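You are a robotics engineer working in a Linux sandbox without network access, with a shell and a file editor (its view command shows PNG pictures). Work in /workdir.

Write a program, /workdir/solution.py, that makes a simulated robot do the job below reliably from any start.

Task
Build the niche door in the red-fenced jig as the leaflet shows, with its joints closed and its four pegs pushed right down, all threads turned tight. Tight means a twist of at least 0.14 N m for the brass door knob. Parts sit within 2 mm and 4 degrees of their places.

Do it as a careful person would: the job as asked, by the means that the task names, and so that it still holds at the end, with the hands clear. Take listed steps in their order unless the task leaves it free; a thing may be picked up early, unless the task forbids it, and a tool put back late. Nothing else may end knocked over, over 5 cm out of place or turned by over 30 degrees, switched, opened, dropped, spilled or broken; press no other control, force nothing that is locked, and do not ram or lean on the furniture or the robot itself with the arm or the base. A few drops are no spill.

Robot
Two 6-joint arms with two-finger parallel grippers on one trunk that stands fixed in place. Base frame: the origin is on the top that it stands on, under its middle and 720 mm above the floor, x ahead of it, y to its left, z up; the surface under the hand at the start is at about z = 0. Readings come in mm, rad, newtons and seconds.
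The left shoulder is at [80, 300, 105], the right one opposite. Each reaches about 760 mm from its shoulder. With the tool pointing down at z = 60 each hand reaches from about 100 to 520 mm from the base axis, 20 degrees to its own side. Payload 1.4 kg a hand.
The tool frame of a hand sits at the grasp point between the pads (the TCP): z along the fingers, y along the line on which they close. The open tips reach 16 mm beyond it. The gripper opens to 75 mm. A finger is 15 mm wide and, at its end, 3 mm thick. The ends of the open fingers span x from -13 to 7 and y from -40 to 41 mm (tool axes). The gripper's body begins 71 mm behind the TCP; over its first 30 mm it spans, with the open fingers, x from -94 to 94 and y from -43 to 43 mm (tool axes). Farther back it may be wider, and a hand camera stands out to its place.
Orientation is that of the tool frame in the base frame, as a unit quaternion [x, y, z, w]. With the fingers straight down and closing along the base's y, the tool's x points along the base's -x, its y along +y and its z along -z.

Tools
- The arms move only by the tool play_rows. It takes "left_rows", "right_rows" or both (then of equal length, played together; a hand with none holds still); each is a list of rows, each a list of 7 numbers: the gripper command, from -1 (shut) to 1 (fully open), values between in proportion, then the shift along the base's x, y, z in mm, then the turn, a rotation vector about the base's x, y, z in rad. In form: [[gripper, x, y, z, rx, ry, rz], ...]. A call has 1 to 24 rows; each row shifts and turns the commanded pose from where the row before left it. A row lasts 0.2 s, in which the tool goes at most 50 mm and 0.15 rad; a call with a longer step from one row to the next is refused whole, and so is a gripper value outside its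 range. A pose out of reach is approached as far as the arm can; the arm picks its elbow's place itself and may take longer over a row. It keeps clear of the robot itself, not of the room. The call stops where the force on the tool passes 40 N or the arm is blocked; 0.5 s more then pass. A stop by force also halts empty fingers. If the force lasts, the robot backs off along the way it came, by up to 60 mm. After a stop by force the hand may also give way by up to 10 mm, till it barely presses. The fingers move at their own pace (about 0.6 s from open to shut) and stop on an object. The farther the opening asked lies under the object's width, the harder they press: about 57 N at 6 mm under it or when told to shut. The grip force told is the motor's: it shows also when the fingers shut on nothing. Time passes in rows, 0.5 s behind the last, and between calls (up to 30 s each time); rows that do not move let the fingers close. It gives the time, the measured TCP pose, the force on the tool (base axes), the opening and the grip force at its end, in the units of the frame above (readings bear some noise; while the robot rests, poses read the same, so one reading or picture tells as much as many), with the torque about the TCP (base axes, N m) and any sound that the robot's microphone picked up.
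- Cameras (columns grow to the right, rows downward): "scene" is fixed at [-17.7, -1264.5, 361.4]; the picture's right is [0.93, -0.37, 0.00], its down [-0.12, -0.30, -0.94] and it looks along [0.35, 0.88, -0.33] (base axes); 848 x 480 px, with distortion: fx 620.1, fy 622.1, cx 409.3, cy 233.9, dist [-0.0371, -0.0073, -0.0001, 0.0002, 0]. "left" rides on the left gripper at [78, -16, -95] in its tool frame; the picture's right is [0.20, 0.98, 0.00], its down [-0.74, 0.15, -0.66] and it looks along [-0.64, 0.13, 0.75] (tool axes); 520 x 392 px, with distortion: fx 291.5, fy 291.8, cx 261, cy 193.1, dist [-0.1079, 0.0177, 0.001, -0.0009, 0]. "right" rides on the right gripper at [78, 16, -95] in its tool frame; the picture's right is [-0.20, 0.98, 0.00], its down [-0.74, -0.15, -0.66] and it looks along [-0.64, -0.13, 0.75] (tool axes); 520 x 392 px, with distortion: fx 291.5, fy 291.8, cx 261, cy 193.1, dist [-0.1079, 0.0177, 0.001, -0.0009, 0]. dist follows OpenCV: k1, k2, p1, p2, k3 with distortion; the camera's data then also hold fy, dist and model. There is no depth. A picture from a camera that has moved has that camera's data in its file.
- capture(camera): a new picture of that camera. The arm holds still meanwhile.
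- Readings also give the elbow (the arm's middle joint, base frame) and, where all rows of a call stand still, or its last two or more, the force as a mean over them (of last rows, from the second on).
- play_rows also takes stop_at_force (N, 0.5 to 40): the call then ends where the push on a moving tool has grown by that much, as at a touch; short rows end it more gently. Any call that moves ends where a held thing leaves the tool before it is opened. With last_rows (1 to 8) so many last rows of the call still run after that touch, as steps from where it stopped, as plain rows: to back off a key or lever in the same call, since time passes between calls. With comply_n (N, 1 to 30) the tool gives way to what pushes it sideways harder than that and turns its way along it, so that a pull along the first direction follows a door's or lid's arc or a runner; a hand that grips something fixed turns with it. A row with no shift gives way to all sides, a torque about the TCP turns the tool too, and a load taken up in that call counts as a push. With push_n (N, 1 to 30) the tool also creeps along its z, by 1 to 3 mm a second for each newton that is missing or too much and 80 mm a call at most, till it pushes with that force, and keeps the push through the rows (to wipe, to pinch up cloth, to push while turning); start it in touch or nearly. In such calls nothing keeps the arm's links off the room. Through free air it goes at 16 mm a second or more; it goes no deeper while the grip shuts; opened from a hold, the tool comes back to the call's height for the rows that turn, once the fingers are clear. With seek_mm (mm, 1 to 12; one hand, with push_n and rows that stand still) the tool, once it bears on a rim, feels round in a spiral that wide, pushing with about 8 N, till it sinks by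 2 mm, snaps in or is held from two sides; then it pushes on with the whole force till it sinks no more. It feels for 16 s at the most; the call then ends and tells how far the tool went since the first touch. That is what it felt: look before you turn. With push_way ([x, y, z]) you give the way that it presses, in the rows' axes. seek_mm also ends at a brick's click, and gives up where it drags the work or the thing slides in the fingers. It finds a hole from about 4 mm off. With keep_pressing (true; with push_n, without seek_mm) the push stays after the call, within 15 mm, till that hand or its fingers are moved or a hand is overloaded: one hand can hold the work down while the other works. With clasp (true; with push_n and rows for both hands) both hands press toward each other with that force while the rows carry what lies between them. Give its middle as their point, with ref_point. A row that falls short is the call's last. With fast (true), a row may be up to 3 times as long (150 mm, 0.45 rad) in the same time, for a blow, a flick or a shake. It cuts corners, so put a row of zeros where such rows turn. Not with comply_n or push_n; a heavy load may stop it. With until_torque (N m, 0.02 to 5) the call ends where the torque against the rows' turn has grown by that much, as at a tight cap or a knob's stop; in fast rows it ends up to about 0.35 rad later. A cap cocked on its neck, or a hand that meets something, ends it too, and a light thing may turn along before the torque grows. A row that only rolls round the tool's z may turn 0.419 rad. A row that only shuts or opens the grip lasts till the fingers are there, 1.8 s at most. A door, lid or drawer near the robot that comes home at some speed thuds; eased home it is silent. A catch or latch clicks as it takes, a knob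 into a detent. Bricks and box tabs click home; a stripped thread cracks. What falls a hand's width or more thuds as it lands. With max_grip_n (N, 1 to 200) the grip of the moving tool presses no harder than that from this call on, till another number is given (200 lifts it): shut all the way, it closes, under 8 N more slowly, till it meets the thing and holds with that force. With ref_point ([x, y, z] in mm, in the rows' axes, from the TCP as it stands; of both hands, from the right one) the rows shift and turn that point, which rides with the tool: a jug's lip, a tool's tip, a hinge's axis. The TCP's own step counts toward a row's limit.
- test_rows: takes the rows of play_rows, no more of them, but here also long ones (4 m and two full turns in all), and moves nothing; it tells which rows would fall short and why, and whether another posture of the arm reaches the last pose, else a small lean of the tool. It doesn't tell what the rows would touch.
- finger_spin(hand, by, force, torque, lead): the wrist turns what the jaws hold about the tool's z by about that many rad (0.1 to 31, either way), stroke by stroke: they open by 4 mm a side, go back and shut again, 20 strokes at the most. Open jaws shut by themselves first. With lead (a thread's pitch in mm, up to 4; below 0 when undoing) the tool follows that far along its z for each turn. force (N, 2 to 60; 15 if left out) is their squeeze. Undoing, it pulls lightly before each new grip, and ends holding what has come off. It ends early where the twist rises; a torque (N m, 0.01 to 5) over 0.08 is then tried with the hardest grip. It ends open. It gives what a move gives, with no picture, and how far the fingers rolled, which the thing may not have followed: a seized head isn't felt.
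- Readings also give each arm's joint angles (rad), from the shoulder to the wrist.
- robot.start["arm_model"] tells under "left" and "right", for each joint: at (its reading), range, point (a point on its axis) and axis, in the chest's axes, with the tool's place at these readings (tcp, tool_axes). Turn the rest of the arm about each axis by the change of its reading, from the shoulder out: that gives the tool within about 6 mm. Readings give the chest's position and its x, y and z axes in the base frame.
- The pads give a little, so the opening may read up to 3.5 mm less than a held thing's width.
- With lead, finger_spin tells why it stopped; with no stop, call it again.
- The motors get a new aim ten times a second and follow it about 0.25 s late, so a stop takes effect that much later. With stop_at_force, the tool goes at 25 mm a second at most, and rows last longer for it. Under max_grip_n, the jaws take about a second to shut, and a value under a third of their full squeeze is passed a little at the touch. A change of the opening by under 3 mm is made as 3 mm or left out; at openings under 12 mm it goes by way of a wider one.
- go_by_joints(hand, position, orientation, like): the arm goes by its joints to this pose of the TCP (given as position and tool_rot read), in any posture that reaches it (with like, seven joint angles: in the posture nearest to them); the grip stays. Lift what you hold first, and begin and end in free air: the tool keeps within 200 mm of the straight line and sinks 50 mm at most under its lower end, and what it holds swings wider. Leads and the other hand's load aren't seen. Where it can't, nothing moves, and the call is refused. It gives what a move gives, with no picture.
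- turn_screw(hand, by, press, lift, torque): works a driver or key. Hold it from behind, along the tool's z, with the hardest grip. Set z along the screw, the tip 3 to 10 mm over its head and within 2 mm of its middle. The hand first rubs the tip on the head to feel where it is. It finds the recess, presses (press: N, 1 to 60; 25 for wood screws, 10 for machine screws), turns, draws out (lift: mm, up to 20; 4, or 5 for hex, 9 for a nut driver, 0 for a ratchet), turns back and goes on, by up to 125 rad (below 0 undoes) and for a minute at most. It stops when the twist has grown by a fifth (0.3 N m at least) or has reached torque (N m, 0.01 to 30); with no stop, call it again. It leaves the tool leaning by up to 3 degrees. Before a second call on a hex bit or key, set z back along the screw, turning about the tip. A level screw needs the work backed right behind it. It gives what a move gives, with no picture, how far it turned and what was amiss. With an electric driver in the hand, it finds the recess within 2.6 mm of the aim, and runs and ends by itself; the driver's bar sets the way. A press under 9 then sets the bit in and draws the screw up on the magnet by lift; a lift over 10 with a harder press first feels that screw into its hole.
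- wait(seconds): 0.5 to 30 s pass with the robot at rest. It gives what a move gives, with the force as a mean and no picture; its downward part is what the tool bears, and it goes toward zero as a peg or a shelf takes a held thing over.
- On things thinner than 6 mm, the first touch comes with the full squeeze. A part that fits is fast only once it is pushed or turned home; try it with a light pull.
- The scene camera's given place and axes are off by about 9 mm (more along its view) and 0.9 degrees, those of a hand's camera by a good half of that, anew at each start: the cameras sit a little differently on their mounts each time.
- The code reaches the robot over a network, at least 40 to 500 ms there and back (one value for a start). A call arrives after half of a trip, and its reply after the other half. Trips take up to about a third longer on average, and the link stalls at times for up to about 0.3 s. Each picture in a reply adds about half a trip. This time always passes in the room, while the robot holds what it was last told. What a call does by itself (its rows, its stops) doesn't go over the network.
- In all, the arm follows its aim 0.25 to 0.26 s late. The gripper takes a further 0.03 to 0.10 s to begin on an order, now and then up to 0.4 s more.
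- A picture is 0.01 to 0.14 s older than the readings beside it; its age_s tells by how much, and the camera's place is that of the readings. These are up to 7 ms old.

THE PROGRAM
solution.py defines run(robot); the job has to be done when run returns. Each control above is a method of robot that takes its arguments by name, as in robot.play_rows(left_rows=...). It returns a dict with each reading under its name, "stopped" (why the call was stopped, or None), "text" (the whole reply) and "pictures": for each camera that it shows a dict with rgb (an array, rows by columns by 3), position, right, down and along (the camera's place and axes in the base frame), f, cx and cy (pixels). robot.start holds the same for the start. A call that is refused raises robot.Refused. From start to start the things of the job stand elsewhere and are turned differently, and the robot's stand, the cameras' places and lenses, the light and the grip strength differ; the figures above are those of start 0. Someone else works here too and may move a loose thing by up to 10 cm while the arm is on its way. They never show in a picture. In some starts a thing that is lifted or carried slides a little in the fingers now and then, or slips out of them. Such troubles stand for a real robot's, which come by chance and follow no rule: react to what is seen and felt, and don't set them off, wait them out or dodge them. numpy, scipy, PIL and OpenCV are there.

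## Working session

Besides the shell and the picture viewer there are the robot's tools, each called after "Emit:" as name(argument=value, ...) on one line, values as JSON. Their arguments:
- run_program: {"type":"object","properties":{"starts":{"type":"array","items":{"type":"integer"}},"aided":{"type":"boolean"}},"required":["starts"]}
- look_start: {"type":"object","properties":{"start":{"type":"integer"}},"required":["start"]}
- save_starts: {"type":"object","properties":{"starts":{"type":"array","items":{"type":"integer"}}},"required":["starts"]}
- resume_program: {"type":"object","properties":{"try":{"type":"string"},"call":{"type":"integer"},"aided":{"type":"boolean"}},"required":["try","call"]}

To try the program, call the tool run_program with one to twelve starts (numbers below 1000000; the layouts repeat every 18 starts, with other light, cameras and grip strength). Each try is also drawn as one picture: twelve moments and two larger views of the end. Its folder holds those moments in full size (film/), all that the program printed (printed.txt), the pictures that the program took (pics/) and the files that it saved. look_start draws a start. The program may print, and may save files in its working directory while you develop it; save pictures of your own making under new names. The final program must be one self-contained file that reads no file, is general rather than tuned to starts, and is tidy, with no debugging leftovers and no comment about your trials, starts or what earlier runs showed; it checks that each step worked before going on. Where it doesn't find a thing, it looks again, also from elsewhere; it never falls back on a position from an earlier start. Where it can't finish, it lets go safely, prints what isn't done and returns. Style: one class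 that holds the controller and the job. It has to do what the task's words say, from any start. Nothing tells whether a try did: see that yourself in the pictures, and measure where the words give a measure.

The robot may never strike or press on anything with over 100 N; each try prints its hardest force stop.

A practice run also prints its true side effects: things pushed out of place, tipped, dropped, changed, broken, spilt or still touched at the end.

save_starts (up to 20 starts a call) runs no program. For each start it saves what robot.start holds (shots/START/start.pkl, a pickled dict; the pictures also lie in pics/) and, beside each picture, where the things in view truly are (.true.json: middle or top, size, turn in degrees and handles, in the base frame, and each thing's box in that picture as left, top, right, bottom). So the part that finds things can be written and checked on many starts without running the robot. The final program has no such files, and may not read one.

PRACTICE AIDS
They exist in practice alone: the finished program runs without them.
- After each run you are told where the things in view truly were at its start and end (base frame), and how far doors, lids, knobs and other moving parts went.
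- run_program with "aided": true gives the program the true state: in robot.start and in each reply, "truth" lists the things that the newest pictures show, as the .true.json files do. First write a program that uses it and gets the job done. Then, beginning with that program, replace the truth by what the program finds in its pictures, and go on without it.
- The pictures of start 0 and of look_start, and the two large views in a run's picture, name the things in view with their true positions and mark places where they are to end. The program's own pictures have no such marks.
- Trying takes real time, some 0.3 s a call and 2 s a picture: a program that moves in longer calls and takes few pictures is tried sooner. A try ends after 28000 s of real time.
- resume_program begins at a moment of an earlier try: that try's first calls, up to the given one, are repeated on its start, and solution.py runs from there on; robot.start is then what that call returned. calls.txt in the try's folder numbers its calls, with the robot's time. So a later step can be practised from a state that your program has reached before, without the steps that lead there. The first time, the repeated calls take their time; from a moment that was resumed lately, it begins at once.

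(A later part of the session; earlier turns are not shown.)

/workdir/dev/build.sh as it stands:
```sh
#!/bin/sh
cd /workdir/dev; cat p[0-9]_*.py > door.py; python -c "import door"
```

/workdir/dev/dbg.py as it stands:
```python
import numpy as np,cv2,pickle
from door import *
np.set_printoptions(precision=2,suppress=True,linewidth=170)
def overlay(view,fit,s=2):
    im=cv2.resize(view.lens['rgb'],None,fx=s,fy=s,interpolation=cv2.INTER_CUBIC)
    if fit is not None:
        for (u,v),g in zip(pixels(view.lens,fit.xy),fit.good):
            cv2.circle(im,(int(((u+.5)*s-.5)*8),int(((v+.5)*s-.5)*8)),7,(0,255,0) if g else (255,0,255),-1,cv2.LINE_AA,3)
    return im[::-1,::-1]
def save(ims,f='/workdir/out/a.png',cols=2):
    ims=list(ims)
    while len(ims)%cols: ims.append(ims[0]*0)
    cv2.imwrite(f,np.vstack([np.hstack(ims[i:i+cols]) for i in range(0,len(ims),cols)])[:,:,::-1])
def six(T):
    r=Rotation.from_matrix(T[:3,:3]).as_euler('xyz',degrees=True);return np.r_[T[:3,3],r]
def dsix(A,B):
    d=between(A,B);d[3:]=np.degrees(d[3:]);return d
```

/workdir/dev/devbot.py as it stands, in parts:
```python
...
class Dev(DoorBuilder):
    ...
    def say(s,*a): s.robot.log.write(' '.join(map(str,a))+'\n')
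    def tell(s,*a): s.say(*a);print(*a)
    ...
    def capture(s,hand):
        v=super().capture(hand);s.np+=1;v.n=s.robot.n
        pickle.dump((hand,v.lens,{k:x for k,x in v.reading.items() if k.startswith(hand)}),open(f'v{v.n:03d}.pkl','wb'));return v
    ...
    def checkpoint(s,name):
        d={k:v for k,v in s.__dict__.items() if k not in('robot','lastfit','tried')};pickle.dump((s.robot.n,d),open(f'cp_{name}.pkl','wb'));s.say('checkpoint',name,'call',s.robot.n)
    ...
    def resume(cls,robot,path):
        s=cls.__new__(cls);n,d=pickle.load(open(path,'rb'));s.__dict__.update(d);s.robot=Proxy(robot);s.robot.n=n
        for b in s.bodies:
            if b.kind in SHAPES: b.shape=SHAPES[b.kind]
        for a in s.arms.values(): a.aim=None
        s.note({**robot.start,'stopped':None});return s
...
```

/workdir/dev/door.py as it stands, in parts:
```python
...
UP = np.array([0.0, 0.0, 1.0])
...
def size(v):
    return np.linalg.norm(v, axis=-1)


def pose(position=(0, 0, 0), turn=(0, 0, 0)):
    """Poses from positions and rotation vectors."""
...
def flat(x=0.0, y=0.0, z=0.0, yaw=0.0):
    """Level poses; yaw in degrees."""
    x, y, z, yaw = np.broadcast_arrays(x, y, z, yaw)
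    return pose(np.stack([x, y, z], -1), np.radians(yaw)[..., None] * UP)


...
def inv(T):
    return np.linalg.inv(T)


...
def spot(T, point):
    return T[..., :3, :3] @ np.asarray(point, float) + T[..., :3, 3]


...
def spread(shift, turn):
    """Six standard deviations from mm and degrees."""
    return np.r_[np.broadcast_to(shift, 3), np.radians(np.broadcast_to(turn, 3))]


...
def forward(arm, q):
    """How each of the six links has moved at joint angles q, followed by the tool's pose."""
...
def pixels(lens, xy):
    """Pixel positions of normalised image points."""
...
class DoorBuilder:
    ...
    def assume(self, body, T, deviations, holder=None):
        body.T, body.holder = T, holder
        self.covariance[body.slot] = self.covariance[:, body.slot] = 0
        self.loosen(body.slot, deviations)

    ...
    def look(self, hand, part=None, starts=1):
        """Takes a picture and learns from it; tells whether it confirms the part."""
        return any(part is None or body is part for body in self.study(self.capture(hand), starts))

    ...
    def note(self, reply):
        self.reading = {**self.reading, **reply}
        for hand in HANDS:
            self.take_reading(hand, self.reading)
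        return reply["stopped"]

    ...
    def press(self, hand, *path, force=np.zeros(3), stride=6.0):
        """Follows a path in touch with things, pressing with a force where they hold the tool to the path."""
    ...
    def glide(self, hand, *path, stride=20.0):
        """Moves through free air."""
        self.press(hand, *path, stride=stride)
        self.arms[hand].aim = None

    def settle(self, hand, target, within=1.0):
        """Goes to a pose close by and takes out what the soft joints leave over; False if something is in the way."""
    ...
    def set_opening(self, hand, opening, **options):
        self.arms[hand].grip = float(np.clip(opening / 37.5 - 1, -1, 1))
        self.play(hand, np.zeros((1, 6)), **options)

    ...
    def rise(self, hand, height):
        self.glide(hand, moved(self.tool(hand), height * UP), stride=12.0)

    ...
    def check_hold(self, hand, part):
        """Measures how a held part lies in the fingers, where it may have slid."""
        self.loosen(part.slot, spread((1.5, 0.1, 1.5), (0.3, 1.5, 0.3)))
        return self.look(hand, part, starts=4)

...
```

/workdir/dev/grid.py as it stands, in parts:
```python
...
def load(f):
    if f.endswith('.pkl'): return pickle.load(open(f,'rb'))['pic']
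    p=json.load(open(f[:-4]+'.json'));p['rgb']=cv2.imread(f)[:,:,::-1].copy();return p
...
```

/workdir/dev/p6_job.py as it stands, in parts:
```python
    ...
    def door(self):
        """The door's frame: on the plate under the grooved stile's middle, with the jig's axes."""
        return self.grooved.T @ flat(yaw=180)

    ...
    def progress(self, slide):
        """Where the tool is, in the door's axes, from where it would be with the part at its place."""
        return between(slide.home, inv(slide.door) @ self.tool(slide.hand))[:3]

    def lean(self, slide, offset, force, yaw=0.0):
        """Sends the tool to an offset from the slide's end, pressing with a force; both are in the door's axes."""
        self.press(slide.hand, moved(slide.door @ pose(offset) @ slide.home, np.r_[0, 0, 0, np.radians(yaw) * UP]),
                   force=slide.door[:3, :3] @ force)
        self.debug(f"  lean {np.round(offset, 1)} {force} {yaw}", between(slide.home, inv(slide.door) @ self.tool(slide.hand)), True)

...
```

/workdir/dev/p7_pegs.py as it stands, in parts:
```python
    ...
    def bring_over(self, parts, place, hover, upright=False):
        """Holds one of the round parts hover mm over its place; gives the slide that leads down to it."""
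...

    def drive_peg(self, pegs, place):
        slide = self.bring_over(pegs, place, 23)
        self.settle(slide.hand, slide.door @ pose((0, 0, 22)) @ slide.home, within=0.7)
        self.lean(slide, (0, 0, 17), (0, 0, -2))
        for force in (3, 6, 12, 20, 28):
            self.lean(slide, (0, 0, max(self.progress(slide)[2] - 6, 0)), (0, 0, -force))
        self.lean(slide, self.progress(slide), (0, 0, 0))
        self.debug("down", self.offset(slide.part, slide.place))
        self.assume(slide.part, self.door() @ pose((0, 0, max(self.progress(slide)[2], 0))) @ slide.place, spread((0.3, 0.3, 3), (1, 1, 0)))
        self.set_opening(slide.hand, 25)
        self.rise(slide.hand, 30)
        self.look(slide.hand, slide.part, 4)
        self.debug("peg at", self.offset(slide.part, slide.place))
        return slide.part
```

View /workdir/runs/016_start0/film.png

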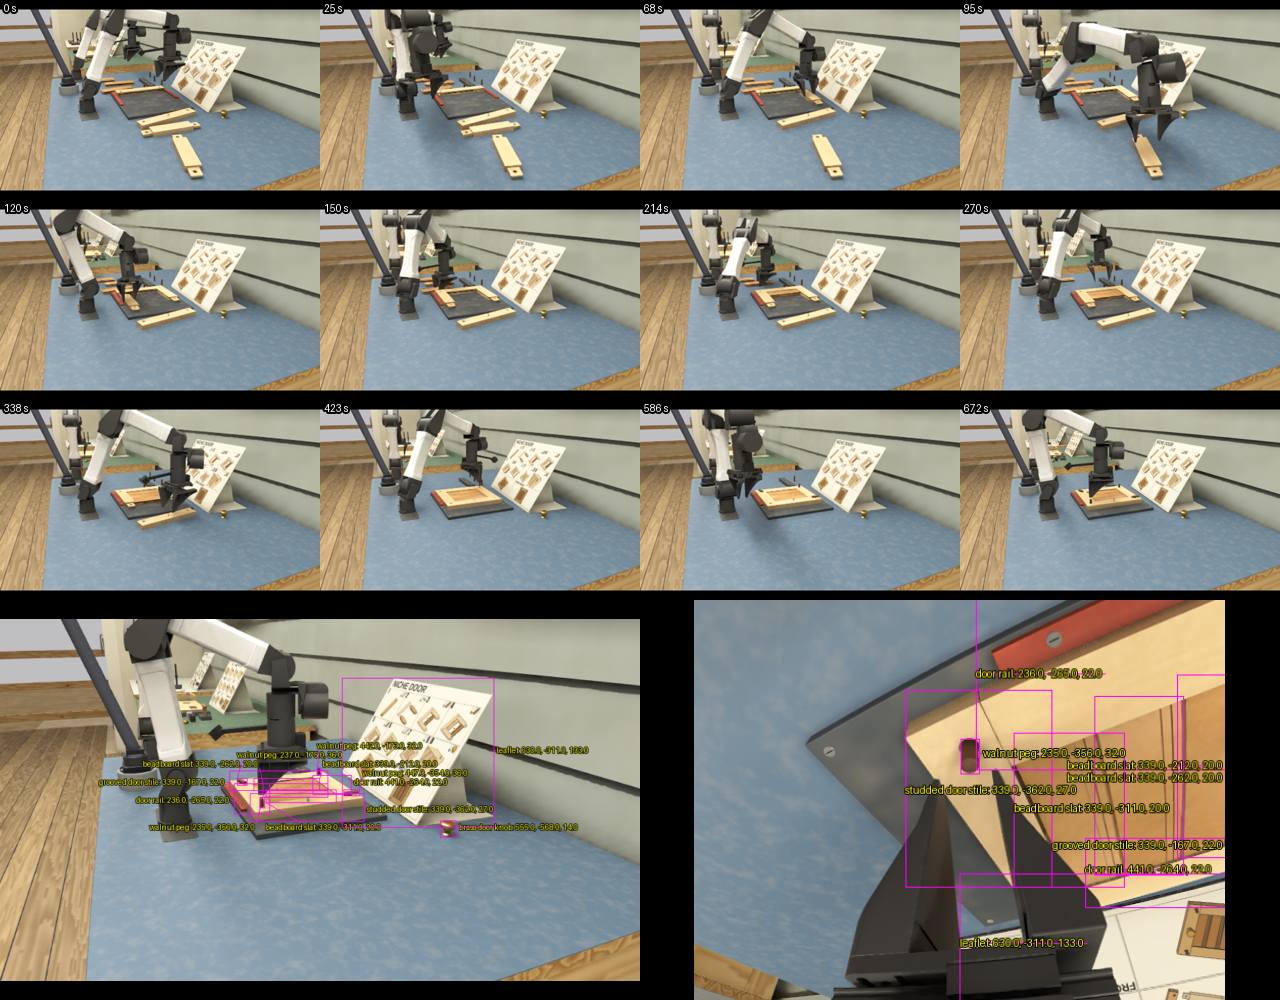

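```bash
cd /workdir/dev; cat > /tmp/h.py <<'E'
import sys,glob
sys.path.insert(0,'/workdir/dev')
from dbg import *
out=[]
for f in sorted(glob.glob('/workdir/runs/01[1356]_start0/f*.pkl')):
    P,K,S,_,_=pickle.load(open(f,'rb'));hand,lens,rd=pickle.load(open(f.replace('/f','/v'),'rb'))
    for T,k in zip(P[1:],K):
        if 'stile' in k:
            for s in(-1,1):
                p=spot(T,(103*s,6.5,19));d=P[0][:3,3]-p;c=spot(inv(P[0]),p);uv=pixels(lens,c[:2]/c[2])
                if 20<uv[0]<500 and 20<uv[1]<372 and c[2]>0: out.append((np.degrees(np.arccos(d[2]/size(d))),size(d),T[2,3],k,f[14:],uv,lens['rgb']))
out.sort(key=lambda o:o[0]);ims=[]
for o in out[:12]:
    print(np.round(o[:3]),o[3:5]);u,v=o[5].astype(int);ims.append(cv2.resize(o[6][v-20:v+20,u-20:u+20],None,fx=6,fy=6,interpolation=cv2.INTER_CUBIC))
save(ims,cols=4)
E
python /tmp/h.py; python - <<'E'
import pickle,json
print(json.load(open('/workdir/shots/0/pics/000_scene.true.json')).keys())
for t in json.load(open('/workdir/shots/0/pics/000_scene.true.json'))['things']: print(t)
E
```

```text
[ 31. 177.  12.] ('grooved stile', '016_start0/f269.pkl')
[ 31. 173.  12.] ('studded stile', '016_start0/f409.pkl')
[ 32. 169.  12.] ('studded stile', '016_start0/f423.pkl')
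[ 33. 163.  12.] ('grooved stile', '016_start0/f293.pkl')
[ 33. 166.  12.] ('grooved stile', '016_start0/f279.pkl')
[ 33. 165.  12.] ('grooved stile', '016_start0/f274.pkl')
[ 33. 165.  12.] ('studded stile', '016_start0/f413.pkl')
[ 33. 165.  12.] ('studded stile', '016_start0/f412.pkl')
[ 45. 163.  12.] ('grooved stile', '016_start0/f310.pkl')
[ 46. 199.  12.] ('grooved stile', '016_start0/f399.pkl')
[ 47. 168.  12.] ('grooved stile', '016_start0/f333.pkl')
[ 48. 142.  12.] ('studded stile', '016_start0/f372.pkl')
dict_keys(['time_s', 'things'])
{'name': 'studded door stile', 'centre': [337.0, -512.0, 15.0], 'size': [45.0, 250.0, 30.0], 'yaw': -79.0, 'tilt': 0, 'foot_top_z': [0.0, 30.0], 'box': [362, 261, 520, 320]}
{'name': 'door rail', 'centre': [310.0, -600.0, 10.0], 'size': [214.0, 45.0, 19.0], 'yaw': -2.0, 'tilt': 0, 'foot_top_z': [0.0, 19.0], 'box': [373, 295, 532, 339]}
{'name': 'door rail', 'centre': [280.0, -754.0, 10.0], 'size': [214.0, 45.0, 19.0], 'yaw': -103.0, 'tilt': 0, 'foot_top_z': [0.0, 19.0], 'box': [456, 331, 538, 447]}
{'name': 'beadboard slat', 'centre': [243.0, -61.0, 8.0], 'size': [55.0, 171.0, 16.0], 'yaw': -82.0, 'tilt': 0, 'foot_top_z': [0.0, 16.0], 'box': [266, 201, 353, 226]}
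{'name': 'beadboard slat', 'centre': [284.0, 61.0, 8.0], 'size': [55.0, 171.0, 16.0], 'yaw': -94.0, 'tilt': 0, 'foot_top_z': [0.0, 16.0], 'box': [276, 188, 356, 205]}
{'name': 'beadboard slat', 'centre': [192.0, 174.0, 8.0], 'size': [55.0, 171.0, 16.0], 'yaw': 88.0, 'tilt': 0, 'foot_top_z': [0.0, 16.0], 'box': [266, 179, 304, 193]}
{'name': 'walnut peg', 'centre': [522.0, 174.0, 18.0], 'size': [10.0, 10.0, 36.0], 'yaw': -54.0, 'tilt': 0, 'foot_top_z': [0.0, 36.0], 'box': [396, 165, 400, 179]}
{'name': 'walnut peg', 'centre': [383.0, -108.0, 18.0], 'size': [10.0, 10.0, 36.0], 'yaw': -110.0, 'tilt': 0, 'foot_top_z': [0.0, 36.0], 'box': [380, 198, 385, 206]}
{'name': 'walnut peg', 'centre': [508.0, 61.0, 18.0], 'size': [10.0, 10.0, 36.0], 'yaw': -119.0, 'tilt': 0, 'foot_top_z': [0.0, 36.0], 'box': [407, 175, 411, 191]}
{'name': 'walnut peg', 'centre': [516.0, -39.0, 18.0], 'size': [10.0, 10.0, 36.0], 'yaw': 147.0, 'tilt': 0, 'foot_top_z': [0.0, 36.0], 'box': [427, 185, 431, 201]}
{'name': 'brass door knob', 'centre': [555.0, -568.0, 14.0], 'size': [30.0, 30.0, 28.0], 'yaw': -93.0, 'tilt': 0, 'foot_top_z': [0.0, 28.0], 'box': [583, 267, 604, 289]}
{'name': 'grooved door stile', 'centre': [340.0, -167.0, 22.0], 'size': [45.0, 250.0, 19.0], 'yaw': -90.0, 'tilt': 0, 'foot_top_z': [12.0, 31.0], 'box': [305, 201, 436, 230]}
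{'name': 'leaflet', 'centre': [630.0, -311.0, 133.0], 'size': [420.0, 193.0, 265.0], 'yaw': -94.0, 'tilt': 0, 'foot_top_z': [0.0, 265.0], 'box': [453, 78, 654, 276]}
```

View /workdir/out/a.png

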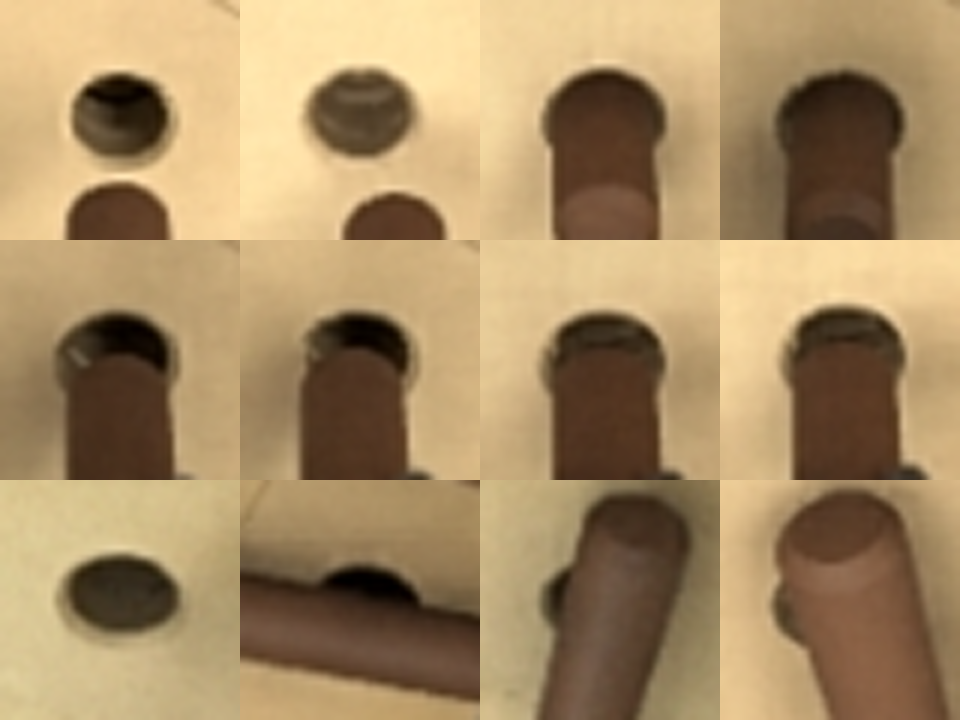

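```bash
cd /workdir/dev; python - <<'E'
p='p7_pegs.py';s=open(p).read()
a=s.index('    def drive_peg')
s=s[:a]+'''    def sink(self, slide, rim, aim=np.zeros(3)):
        """Lowers a part lightly and rubs it to and fro till it has sunk well below the rim; tells whether it has."""
        self.settle(slide.hand, slide.door @ pose(aim + (rim + 3) * UP) @ slide.home, within=0.8)
        self.lean(slide, aim + (rim - 5) * UP, (0, 0, -0.5))
        for stroke in range(9):
            depth = self.progress(slide)[2]
            if depth < rim - 3.5:
                return True
            way = spot(flat(yaw=stroke * 67.5), (1, 0, 0))
            for side in (1, -1):
                self.lean(slide, aim + side * way + (depth - 2) * UP, side * way * (1.5 + stroke / 6) - 2 * UP, stride=3.0)
            self.lean(slide, aim + (depth - 3) * UP, (0, 0, -2.5), stride=3.0)
        return False
'''
open(p,'w').write(s)
p='p6_job.py';s=open(p).read()
s=s.replace("def lean(self, slide, offset, force, yaw=0.0):","def lean(self, slide, offset, force, yaw=0.0, stride=6.0):").replace("force=slide.door[:3, :3] @ force)","force=slide.door[:3, :3] @ force, stride=stride)").replace("{force} {yaw}","{np.round(force, 1)} {yaw}")
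open(p,'w').write(s)
E
./build.sh
cat > ../solution.py <<'E'
import sys
sys.path.insert(0,'/workdir/dev')
from devbot import *
def run(robot):
    b=Dev.resume(robot,'/workdir/runs/015_start0/cp_board3.pkl')
    loose=lambda L:[p for p in L if not p.fitted]
    for x,y in((103,-6.5),(-103,-6.5),(103,-188.5)):
        s=b.bring_over(loose(b.pegs),flat(x,y),23);s.part.fitted=True
        for k,aim in enumerate([(0,0),(2.5,0),(-2.5,0),(0,2.5),(0,-2.5),(2,2),(-2,-2),(0,0)]):
            n=b.robot.n;ok=b.sink(s,19,np.r_[aim,0.]);p=b.progress(s)
            if ok:
                for f in(2,4): b.lean(s,p*[1,1,0]+max(b.progress(s)[2]-6,2)*UP,(0,0,-f))
            b.tell(aim,ok,b.robot.n-n,p.round(1),b.progress(s).round(1))
            if k<7:
                b.lean(s,b.progress(s),(0,0,0));b.glide(s.hand,s.door@pose(b.progress(s)*[1,1,0]+27*UP)@s.home,stride=6.)
                T=s.part.T;b.check_hold(s.hand,s.part);b.say('slid',dsix(T,s.part.T));s.door=b.door();s.home=s.place@inv(s.part.T)
        b.lean(s,p*[1,1,0]+2*UP,(0,0,-12));b.tell('pressed',b.progress(s));b.lean(s,b.progress(s),(0,0,0))
        b.assume(s.part,b.door()@pose((0,0,2))@s.place,spread(.3,.5));b.set_opening(s.hand,25);b.rise(s.hand,22)
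        if x>0 and y>-50:
            b.set_opening(s.hand,1);b.settle(s.hand,s.door@pose((0,0,19))@s.home)
            for f in(3,10,20,30,35): b.lean(s,(0,0,16),(0,0,-f));b.tell('top',f,b.progress(s),b.arms[s.hand].force)
            b.lean(s,(0,0,16),(0,0,0));b.rise(s.hand,20)
E
```

```text
(no output)
```

Emit:
resume_program(try="runs/015_start0", call=254, aided=true)

```text
start 0: the program ran to its end; ended at 1119 s after 469 calls; force stops 0; side effects: none; picture: runs/017_start0/film.png
truly, at the start (base frame, mm): studded door stile middle [337.0, -512.0, 15.0], turned -79.0 degrees; door rail middle [310.0, -600.0, 10.0], turned -2.0 degrees; door rail middle [280.0, -754.0, 10.0], turned -103.0 degrees; beadboard slat middle [243.0, -61.0, 8.0], turned -82.0 degrees; beadboard slat middle [284.0, 61.0, 8.0], turned -94.0 degrees; beadboard slat middle [192.0, 174.0, 8.0], turned 88.0 degrees; walnut peg middle [522.0, 174.0, 18.0], turned -54.0 degrees; walnut peg middle [383.0, -108.0, 18.0], turned -110.0 degrees; walnut peg middle [508.0, 61.0, 18.0], turned -119.0 degrees; walnut peg middle [516.0, -39.0, 18.0], turned 147.0 degrees; brass door knob middle [555.0, -568.0, 14.0], turned -93.0 degrees; grooved door stile middle [340.0, -167.0, 22.0], turned -90.0 degrees; leaflet middle [630.0, -311.0, 133.0], turned -94.0 degrees
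truly, at the end (base frame, mm): studded door stile middle [338.0, -362.0, 27.0], turned -90.0 degrees; door rail middle [441.0, -264.0, 22.0], turned 90.0 degrees; door rail middle [236.0, -265.0, 22.0], turned -90.0 degrees; beadboard slat middle [339.0, -212.0, 20.0], turned -90.0 degrees; beadboard slat middle [339.0, -262.0, 20.0], turned -90.0 degrees; beadboard slat middle [339.0, -311.0, 20.0], turned -90.0 degrees; walnut peg middle [232.0, -168.0, 49.0], turned -74.0 degrees; walnut peg middle [442.0, -174.0, 32.0], turned -107.0 degrees; walnut peg middle [508.0, 61.0, 18.0], turned -119.0 degrees; walnut peg middle [442.0, -356.0, 32.0], turned 125.0 degrees; brass door knob middle [555.0, -568.0, 14.0], turned -93.0 degrees; leaflet middle [630.0, -311.0, 133.0], turned -94.0 degrees; grooved door stile middle [339.0, -167.0, 22.0], turned -90.0 degrees
hold [-0.7 -0.1 -0.1  0.   0.1  0. ]
hover [-0.2 -0.8 23.8 -0.1  0.1 -0.2]
(0, 0) True 10 [-0.9  1.  10.8] [-1.8  2.1  0.6]
(2.5, 0) False 32 [11.4  3.1 17.2] [11.4  3.1 17.2]
(-2.5, 0) True 10 [-1.9  2.3  9.7] [-2.   2.3  0.3]
(0, 2.5) True 10 [-0.8  1.9  7.6] [-0.7  1.4  0.2]
(0, -2.5) False 32 [10.2 -0.4 17. ] [10.2 -0.4 17. ]
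(2, 2) True 9 [-0.8  2.4  8.8] [-1.6  2.2  0.2]
(-2, -2) True 10 [-1.1  0.2 14.6] [-1.1  1.3 -0.5]
(0, 0) True 10 [-1.3  2.   8.8] [-1.7  2.6 -0.8]
pressed [-2.42  3.18 -1.09]
top 3 [-0.13  0.94 14.82] [0.4 0.5 3.8]
top 10 [-0.52  0.41 13.78] [-0.9 -1.4  8.8]
top 20 [-0.16  0.7  12.82] [-0.8 -0.7 19.9]
top 30 [-3.01 -0.23  6.89] [-1.2 -0.3 27.8]
top 35 [-3.84  1.41  6.25] [-0.5  0.3 32.8]
hold [ 0.   0.2 -0.4  0.2 -0.1 -0.1]
hover [-0.9  0.5 22.2  0.   0.1 -0.2]
(0, 0) True 7 [ 0.4 -0.9 10.1] [ 1.  -0.2  0.9]
(2.5, 0) True 8 [ 1.2 -0.9  4.6] [-1.  -1.1  0.5]
(-2.5, 0) True 16 [-1.1 -0.9 10.8] [ 0.  -0.5  0.8]
(0, 2.5) True 22 [ 1.7 -0.4 12.6] [ 0.5 -1.3  0.4]
(0, -2.5) True 7 [ 0.1 -2.2 10.8] [ 0.7 -1.5 -0.5]
(2, 2) True 13 [ 2.4 -1.4  7.2] [ 2.7 -1.6 -0.9]
(-2, -2) True 8 [-1.  -3.3 11.7] [ 0.7 -2.6 -1.1]
(0, 0) True 6 [-0.5  0.4 15.5] [-0.8  1.  14.4]
pressed [-2.28  1.2  12.84]
hold [ 2.1 -0.1  1.2 -0.2 -0.2  0.1]
hover [-0.2 -0.5 22.3  0.   0.1  0.1]
(0, 0) True 3 [ 0.2  0.  15.5] [-0.8  0.3  2.2]
(2.5, 0) True 8 [ 0.4  0.3 10.7] [-0.6  0.3  1.8]
(-2.5, 0) True 10 [-0.5  0.7  9.6] [-0.5  0.1  1.8]
(0, 2.5) False 32 [-0.3  1.4  7.9] [-0.3  1.4  7.9]
(0, -2.5) True 16 [ 0.5 -0.8 10.3] [-0.2 -0.3  1.1]
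(2, 2) True 10 [0.9 0.3 9.5] [0.5 0.5 1.3]
(-2, -2) True 9 [ 0.7 -0.6 12.2] [ 1.1 -0.1  0.9]
(0, 0) True 10 [1.5 0.5 9.8] [1.4 0.9 0.4]
pressed [ 0.81  0.91 -0.43]
```

```bash
cd /workdir
grep -n "lean\|slid\|^(" runs/017_start0/log.txt | sed 's/  */ /g' | cut -c1-120 | sed -n '1,48p'; echo ...; grep -n "lean\|slid\|^(\|pressed" runs/017_start0/log.txt | sed 's/  */ /g' | cut -c1-120 | grep -B14 -A2 "pressed \[-2.28"; grep slid runs/017_start0/log.txt
```

```text
35: lean [ 0. 0. 14.] [ 0. 0. -0.5] 0.0 [ 0.6 -0.7 17.2 0.1 -0.1 -0.1]
37: lean [ 1. 0. 15.2] [ 1.5 0. -2. ] 0.0 [ 1.6 -0.4 17.2 0.1 -0.2 0.1]
39: lean [-1. 0. 15.2] [-1.5 -0. -2. ] 0.0 [-1.1 -0.2 15.9 0.3 0.2 0.1]
41: lean [ 0. 0. 14.2] [ 0. 0. -2.5] 0.0 [-0.9 1. 10.8 0.4 0.3 0.3]
43: lean [-0.9 1. 4.8] [ 0 0 -2] 0.0 [-0.7 0.6 5. 0.4 0.1 0.2]
45: lean [-0.9 1. 2. ] [ 0 0 -4] 0.0 [-1.8 2.1 0.6 0.5 0.3 0.2]
46:(0, 0) True 10 [-0.9 1. 10.8] [-1.8 2.1 0.6]
48: lean [-1.8 2.1 0.6] [0 0 0] 0.0 [-1.3 2.7 2.1 0.2 -0.2 0. ]
51:slid [-0.01 0. -0. 0. 0. -0. ]
57: lean [ 2.5 0. 14. ] [ 0. 0. -0.5] 0.0 [ 3.5 0.3 17.7 0. -0.1 -0. ]
59: lean [ 3.5 0. 15.7] [ 1.5 0. -2. ] 0.0 [ 7.9 0.3 17.7 0.2 -0.8 0. ]
61: lean [ 1.5 0. 15.7] [-1.5 -0. -2. ] 0.0 [ 3.7 0.5 17.6 0.3 -0.5 0. ]
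63: lean [ 2.5 0. 14.7] [ 0. 0. -2.5] 0.0 [ 5.3 1. 17.7 0.2 -0.8 0.1]
65: lean [ 2.9 0.9 15.7] [ 0.6 1.5 -2. ] 0.0 [ 4.9 2.8 17.8 0.4 -0.7 0.3]
67: lean [ 2.1 -0.9 15.7] [-0.6 -1.5 -2. ] 0.0 [ 5.2 -1. 17.4 -0.3 -0.2 -0. ]
69: lean [ 2.5 0. 14.7] [ 0. 0. -2.5] 0.0 [ 5.8 0.5 17.3 0.1 -0.2 0.1]
71: lean [ 1.8 0.7 15.3] [-1.3 1.3 -2. ] 0.0 [ 4.1 2.1 17.5 0.4 -0.4 0.1]
73: lean [ 3.2 -0.7 15.3] [ 1.3 -1.3 -2. ] 0.0 [ 8.3 -2.4 17.8 -0.3 -0.8 -0.3]
75: lean [ 2.5 0. 14.3] [ 0. 0. -2.5] 0.0 [ 7.1 0.5 17.3 -0. -0.8 -0. ]
77: lean [ 1.6 -0.4 15.3] [-1.8 -0.8 -2. ] 0.0 [ 3.5 -1.2 17.2 -0.4 -0.2 0.1]
79: lean [ 3.4 0.4 15.3] [ 1.8 0.8 -2. ] 0.0 [11.3 1.4 17.6 0.4 -1.5 0.3]
81: lean [ 2.5 0. 14.3] [ 0. 0. -2.5] 0.0 [ 9.4 2. 17.2 0.3 -1.4 0.4]
83: lean [ 2.5 -1. 15.2] [-0. -2.2 -2. ] 0.0 [ 8.7 -2.2 17.6 -0.4 -1.4 -0.3]
85: lean [ 2.5 1. 15.2] [ 0. 2.2 -2. ] 0.0 [ 7.8 2.7 17.4 0.2 -1.2 0. ]
87: lean [ 2.5 0. 14.2] [ 0. 0. -2.5] 0.0 [ 7.9 1.5 17.4 0.1 -1.3 0.1]
89: lean [ 3.4 -0.4 15.4] [ 2.2 -0.9 -2. ] 0.0 [10.3 -0.8 17.7 -0.1 -1.3 -0. ]
91: lean [ 1.6 0.4 15.4] [-2.2 0.9 -2. ] 0.0 [ 3.3 1.7 16.9 0.3 -0.3 0.1]
93: lean [ 2.5 0. 14.4] [ 0. 0. -2.5] 0.0 [ 5.4 0.6 17.4 0.1 -0.5 -0.2]
95: lean [ 3.2 0.7 15.4] [ 1.8 1.8 -2. ] 0.0 [ 7.3 3.9 17.7 0.6 -0.8 0.3]
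97: lean [ 1.8 -0.7 15.4] [-1.8 -1.8 -2. ] 0.0 [ 2. -2.2 17.6 -0.4 0.3 -0.3]
99: lean [ 2.5 0. 14.4] [ 0. 0. -2.5] 0.0 [ 3.5 -0.8 17.7 0.1 0. -0.2]
101: lean [ 2.1 0.9 15.7] [-1. 2.5 -2. ] 0.0 [ 2. 3.5 17.4 0.4 0.2 0.3]
103: lean [ 2.9 -0.9 15.7] [ 1. -2.5 -2. ] 0.0 [ 6.2 -5.8 17.6 -0.7 -0.5 -0.5]
105: lean [ 2.5 0. 14.7] [ 0. 0. -2.5] 0.0 [ 5. -2.4 17.5 -0.4 -0.2 -0.3]
107: lean [ 1.5 0. 15.5] [-2.8 0. -2. ] 0.0 [ 0.2 -2.4 17.5 -0.6 0.3 -0.3]
109: lean [ 3.5 -0. 15.5] [ 2.8 -0. -2. ] 0.0 [14. 1.6 17.9 0.4 -2.2 0.3]
111: lean [ 2.5 0. 14.5] [ 0. 0. -2.5] 0.0 [11.4 3.1 17.2 0.2 -1.9 0.4]
112:(2.5, 0) False 32 [11.4 3.1 17.2] [11.4 3.1 17.2]
114: lean [11.4 3.1 17.2] [0 0 0] 0.0 [12.3 2.3 17.9 -0.6 -0. 0.1]
117:slid [-0.01 0. 0.01 0. 0. 0. ]
123: lean [-2.5 0. 14. ] [ 0. 0. -0.5] 0.0 [-2.5 1.1 17. -0. -0.2 0.1]
125: lean [-1.5 0. 15. ] [ 1.5 0. -2. ] 0.0 [ 1.2 1.6 16.3 0.1 -0.6 0.1]
127: lean [-3.5 0. 15. ] [-1.5 -0. -2. ] 0.0 [-3.1 1.9 11. 0. -0.1 0.3]
129: lean [-2.5 0. 14. ] [ 0. 0. -2.5] 0.0 [-1.9 2.3 9.7 -0.3 -0.3 0.4]
131: lean [-1.9 2.3 3.7] [ 0 0 -2] 0.0 [-1.6 2.7 2.8 -0.4 -0.2 0.4]
133: lean [-1.9 2.3 2. ] [ 0 0 -4] 0.0 [-2. 2.3 0.3 -0.3 -0. 0.1]
134:(-2.5, 0) True 10 [-1.9 2.3 9.7] [-2. 2.3 0.3]
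136: lean [-2. 2.3 0.3] [0 0 0] 0.0 [-1.4 2.6 0.6 -0.5 -0.5 0. ]
...
510: lean [-2. -2. 14.] [ 0. 0. -0.5] 0.0 [-2. -1.9 16. 0.1 -0. -0. ]
512: lean [-1. -2. 14.] [ 1.5 0. -2. ] 0.0 [ 3. -1.4 14.7 -0.1 -0.7 0.5]
514: lean [-3. -2. 14.] [-1.5 -0. -2. ] 0.0 [-2.4 -3.6 13.9 -0.2 -0.5 0.3]
516: lean [-2. -2. 13.] [ 0. 0. -2.5] 0.0 [-1. -3.3 11.7 -0.1 -0.7 0.5]
518: lean [-1. -3.3 5.7] [ 0 0 -2] 0.0 [ 0. -3.2 4.1 0. -0.7 0.6]
520: lean [-1. -3.3 2. ] [ 0 0 -4] 0.0 [ 0.7 -2.6 -1.1 0.1 -0.6 0.4]
521:(-2, -2) True 8 [-1. -3.3 11.7] [ 0.7 -2.6 -1.1]
523: lean [ 0.7 -2.6 -1.1] [0 0 0] 0.0 [ 0.5 -3. -1.1 -0.3 -0.4 0.3]
526:slid [-0.85 0.09 1.51 -0.07 0.54 -0.01]
531: lean [ 0. 0. 14.] [ 0. 0. -0.5] 0.0 [-0.5 0.4 15.5 -0. 0.2 0.1]
533: lean [-0.5 0.4 9.5] [ 0 0 -2] 0.0 [-1.6 0.1 15.2 -0.1 0.1 -0.1]
535: lean [-0.5 0.4 9.2] [ 0 0 -4] 0.0 [-0.8 1. 14.4 -0.5 -0.1 0. ]
536:(0, 0) True 6 [-0.5 0.4 15.5] [-0.8 1. 14.4]
538: lean [-0.5 0.4 2. ] [ 0 0 -12] 0.0 [-2.3 1.2 12.8 -0.7 -0.4 -0.2]
539:pressed [-2.28 1.2 12.84]
541: lean [-2.3 1.2 12.8] [0 0 0] 0.0 [-2. 0.8 16.3 -0.5 -0.3 -0.1]
576: lean [ 0. 0. 14.] [ 0. 0. -0.5] 0.0 [ 0.2 0. 15.5 0. -0.4 0.2]
slid [-0.01  0.   -0.    0.    0.   -0.  ]
slid [-0.01  0.    0.01  0.    0.    0.  ]
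slid [-0.01  0.    0.01  0.    0.    0.  ]
slid [-0.   -0.   -0.01 -0.    0.   -0.  ]
slid [-0.43 -0.02 -0.12  0.01  0.15  0.01]
slid [-0.31 -0.09  0.58 -0.02  0.05  0.01]
slid [ 0.   -0.   -0.01 -0.   -0.   -0.  ]
slid [-0.43 -0.01  0.44  0.06 -0.08 -0.02]
slid [ 0.1   0.05 -0.05  0.1  -0.21 -0.03]
slid [-0.53  0.01  0.73  0.08 -0.03 -0.02]
slid [-0.18  0.04  0.31  0.07 -0.23 -0.02]
slid [-0.31  0.04  0.52  0.09 -0.18 -0.02]
slid [-0.37  0.02  0.61  0.04 -0.04 -0.01]
slid [-0.85  0.09  1.51 -0.07  0.54 -0.01]
slid [-0.22 -0.03  0.25 -0.06 -0.05  0.02]
slid [ 0.01 -0.04  0.12 -0.09 -0.17  0.03]
slid [-0.34 -0.03  0.23 -0.03 -0.08  0.  ]
slid [-0.01  0.    0.02  0.    0.   -0.  ]
slid [-0.81 -0.02  0.59 -0.06 -0.06  0.02]
slid [-0.41 -0.04  0.39 -0.06 -0.06  0.01]
slid [-0.27 -0.04  0.65 -0.05 -0.2   0.01]
```

```bash
cd /workdir/dev; python - <<'E'
p='p7_pegs.py';s=open(p).read()
a=s.index('    def sink')
s=s[:a]+'''    def sink(self, slide, rim, goal, aim=np.zeros(3)):
        """Lowers a part lightly from the rim to the goal, rubbing it to and fro where it stays; tells if it got there."""
        self.settle(slide.hand, slide.door @ pose(aim + (rim + 2) * UP) @ slide.home, within=0.8)
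        self.lean(slide, aim + (rim - 2.5) * UP, (0, 0, 0), stride=3.0)
        centre = aim
        for stroke in range(14):
            before = self.progress(slide)
            self.lean(slide, before * [1, 1, 0] + (before[2] - 3 * (before[2] < rim - 4)) * UP, (0, 0, -2.5), stride=3.0)
            depth = self.progress(slide)[2]
            if depth < goal:
                return True
            if depth < rim - 4:
                centre = self.progress(slide) * [1, 1, 0]
            if depth > before[2] - 1.5:
                way = spot(flat(yaw=stroke * 67.5), (1, 0, 0))
                for side, reach in ((1, 1), (-1, 1), (1, 0)):
                    self.lean(slide, centre + side * way * reach + depth * UP,
                              side * way * (0.8 + reach * (0.6 + stroke / 14)) - 2.5 * UP, stride=3.0)
                    if self.progress(slide)[2] < depth - 2:
                        break
        return False
'''
open(p,'w').write(s)
E
./build.sh
cat > ../solution.py <<'E'
import sys
sys.path.insert(0,'/workdir/dev')
from devbot import *
def run(robot):
    b=Dev.resume(robot,'/workdir/runs/015_start0/cp_board3.pkl')
    s=b.bring_over([b.knob],flat(0,-195,19),15,upright=True);h=s.hand;b.checkpoint('knob')
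    b.settle(h,s.door@pose((0,0,13))@s.home,within=.8)
    b.lean(s,(0,0,9),(0,0,0),stride=3.)
    for k in range(2):
        z=b.progress(s)[2];b.lean(s,(0,0,z),(0,0,-2.5));b.tell(b.progress(s),b.arms[h].force)
    for w in((2,0,0),(-2,0,0),(0,2,0),(0,-2,0),(0,0,0)):
        z=b.progress(s)[2];b.lean(s,np.r_[w[:2],z],np.r_[w[:2],-2.5]);b.tell(w,b.progress(s))
    b.lean(s,b.progress(s),(0,0,-1));b.look(h,b.knob)
    for k in range(5):
        r=b.robot.finger_spin(hand=h,by=25,force=15,torque=0.2,lead=1.0);b.note(r);b.tell(r['text'][:420].replace('\n',' '),b.progress(s));b.capture(h);b.tell([t for t in b.robot.lasttruth if 'knob' in t['name']])
E
```

```text
(no output)
```

Emit:
resume_program(try="runs/015_start0", call=254, aided=true)

```text
start 0: the program ran to its end; ended at 784 s after 79 calls; force stops 0; side effects: none; picture: runs/018_start0/film.png
truly, at the start (base frame, mm): studded door stile middle [337.0, -512.0, 15.0], turned -79.0 degrees; door rail middle [310.0, -600.0, 10.0], turned -2.0 degrees; door rail middle [280.0, -754.0, 10.0], turned -103.0 degrees; beadboard slat middle [243.0, -61.0, 8.0], turned -82.0 degrees; beadboard slat middle [284.0, 61.0, 8.0], turned -94.0 degrees; beadboard slat middle [192.0, 174.0, 8.0], turned 88.0 degrees; walnut peg middle [522.0, 174.0, 18.0], turned -54.0 degrees; walnut peg middle [383.0, -108.0, 18.0], turned -110.0 degrees; walnut peg middle [508.0, 61.0, 18.0], turned -119.0 degrees; walnut peg middle [516.0, -39.0, 18.0], turned 147.0 degrees; brass door knob middle [555.0, -568.0, 14.0], turned -93.0 degrees; grooved door stile middle [340.0, -167.0, 22.0], turned -90.0 degrees; leaflet middle [630.0, -311.0, 133.0], turned -94.0 degrees
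truly, at the end (base frame, mm): studded door stile middle [338.0, -367.0, 27.0], turned -92.0 degrees; door rail middle [442.0, -266.0, 22.0], turned 89.0 degrees; door rail middle [237.0, -265.0, 22.0], turned -91.0 degrees; beadboard slat middle [340.0, -213.0, 20.0], turned -90.0 degrees; beadboard slat middle [340.0, -263.0, 20.0], turned -90.0 degrees; beadboard slat middle [339.0, -312.0, 20.0], turned -90.0 degrees; walnut peg middle [522.0, 174.0, 18.0], turned -54.0 degrees; walnut peg middle [383.0, -108.0, 18.0], turned -110.0 degrees; walnut peg middle [508.0, 61.0, 18.0], turned -119.0 degrees; brass door knob middle [338.0, -367.0, 46.0], turned -18.0 degrees; grooved door stile middle [341.0, -168.0, 22.0], turned -90.0 degrees; leaflet middle [630.0, -311.0, 133.0], turned -94.0 degrees
-4.6  -4.07]
[{'name': 'brass door knob', 'centre': [338.0, -366.0, 50.0], 'size': [30.0, 30.0, 28.0], 'yaw': 118.0, 'tilt': 0, 'foot_top_z': [36.0, 64.0]}]
clock: 618.9 left_position: [106.1, 495.5, 129.8] left_tool_rot: [-0.643, 0.766, 0.013, 0.017] left_ft_force: [0.5, 0.3, 0.2] left_mean force: [0.02, -0.04, 0.09] left_torque: [-0.04, 0.01, 0.01] left_grip_width: 75.0 left_grip_force: 0.1 left_joint angles: [-1.351, -0.143, 0.0, 1.932, 1.309, 1.571, 0.047] left_elbow: [56.0, 283.0, 366.0] right_position: [336.1, -361.0, 44.5] right_tool_rot: [0.88, 0.474, -0.03, -0.0 [-4.89 -1.99 -7.69]
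[{'name': 'brass door knob', 'centre': [338.0, -368.0, 48.0], 'size': [30.0, 30.0, 28.0], 'yaw': -66.0, 'tilt': 0, 'foot_top_z': [34.0, 62.0]}]
clock: 685.8 left_position: [106.1, 495.5, 129.8] left_tool_rot: [-0.643, 0.766, 0.013, 0.017] left_ft_force: [-0.3, -0.9, 0.1] left_mean force: [-0.1, 0.08, 0.15] left_torque: [-0.03, 0.02, 0.01] left_grip_width: 75.0 left_grip_force: 0.1 left_joint angles: [-1.351, -0.143, 0.0, 1.932, 1.309, 1.571, 0.047] left_elbow: [56.0, 283.0, 366.0] right_position: [336.3, -363.9, 44.8] right_tool_rot: [0.816, 0.577, -0.027, - [-4.91 -5.25 -7.87]
[{'name': 'brass door knob', 'centre': [338.0, -365.0, 47.0], 'size': [30.0, 30.0, 28.0], 'yaw': -52.0, 'tilt': 0, 'foot_top_z': [33.0, 61.0]}]
clock: 768.7 left_position: [106.1, 495.5, 129.9] left_tool_rot: [-0.643, 0.766, 0.013, 0.017] left_ft_force: [0.6, 0.3, -0.2] left_mean force: [-0.03, 0.2, -0.05] left_torque: [0.03, 0.03, -0.01] left_grip_width: 75.0 left_grip_force: 0.1 left_joint angles: [-1.351, -0.143, 0.0, 1.932, 1.309, 1.571, 0.047] left_elbow: [56.0, 283.0, 366.0] right_position: [336.4, -357.8, 46.8] right_tool_rot: [0.296, 0.955, -0.007, - [-4.48  0.63 -8.61]
[{'name': 'brass door knob', 'centre': [340.0, -364.0, 46.0], 'size': [30.0, 30.0, 28.0], 'yaw': -17.0, 'tilt': 0, 'foot_top_z': [32.0, 60.0]}]
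clock: 783.5 left_position: [106.1, 495.5, 129.9] left_tool_rot: [-0.643, 0.766, 0.013, 0.017] left_ft_force: [-0.8, -0.1, -0.5] left_mean force: [-0.01, -0.19, 0.33] left_torque: [0.01, -0.03, 0.02] left_grip_width: 75.0 left_grip_force: 0.1 left_joint angles: [-1.351, -0.143, 0.0, 1.932, 1.309, 1.571, 0.047] left_elbow: [56.0, 283.0, 366.0] right_position: [335.6, -363.9, 44.7] right_tool_rot: [0.223, 0.974, -0.006 [ -5.15  -5.54 -10.93]
[{'name': 'brass door knob', 'centre': [338.0, -367.0, 46.0], 'size': [30.0, 30.0, 28.0], 'yaw': -18.0, 'tilt': 0, 'foot_top_z': [32.0, 60.0]}]
```

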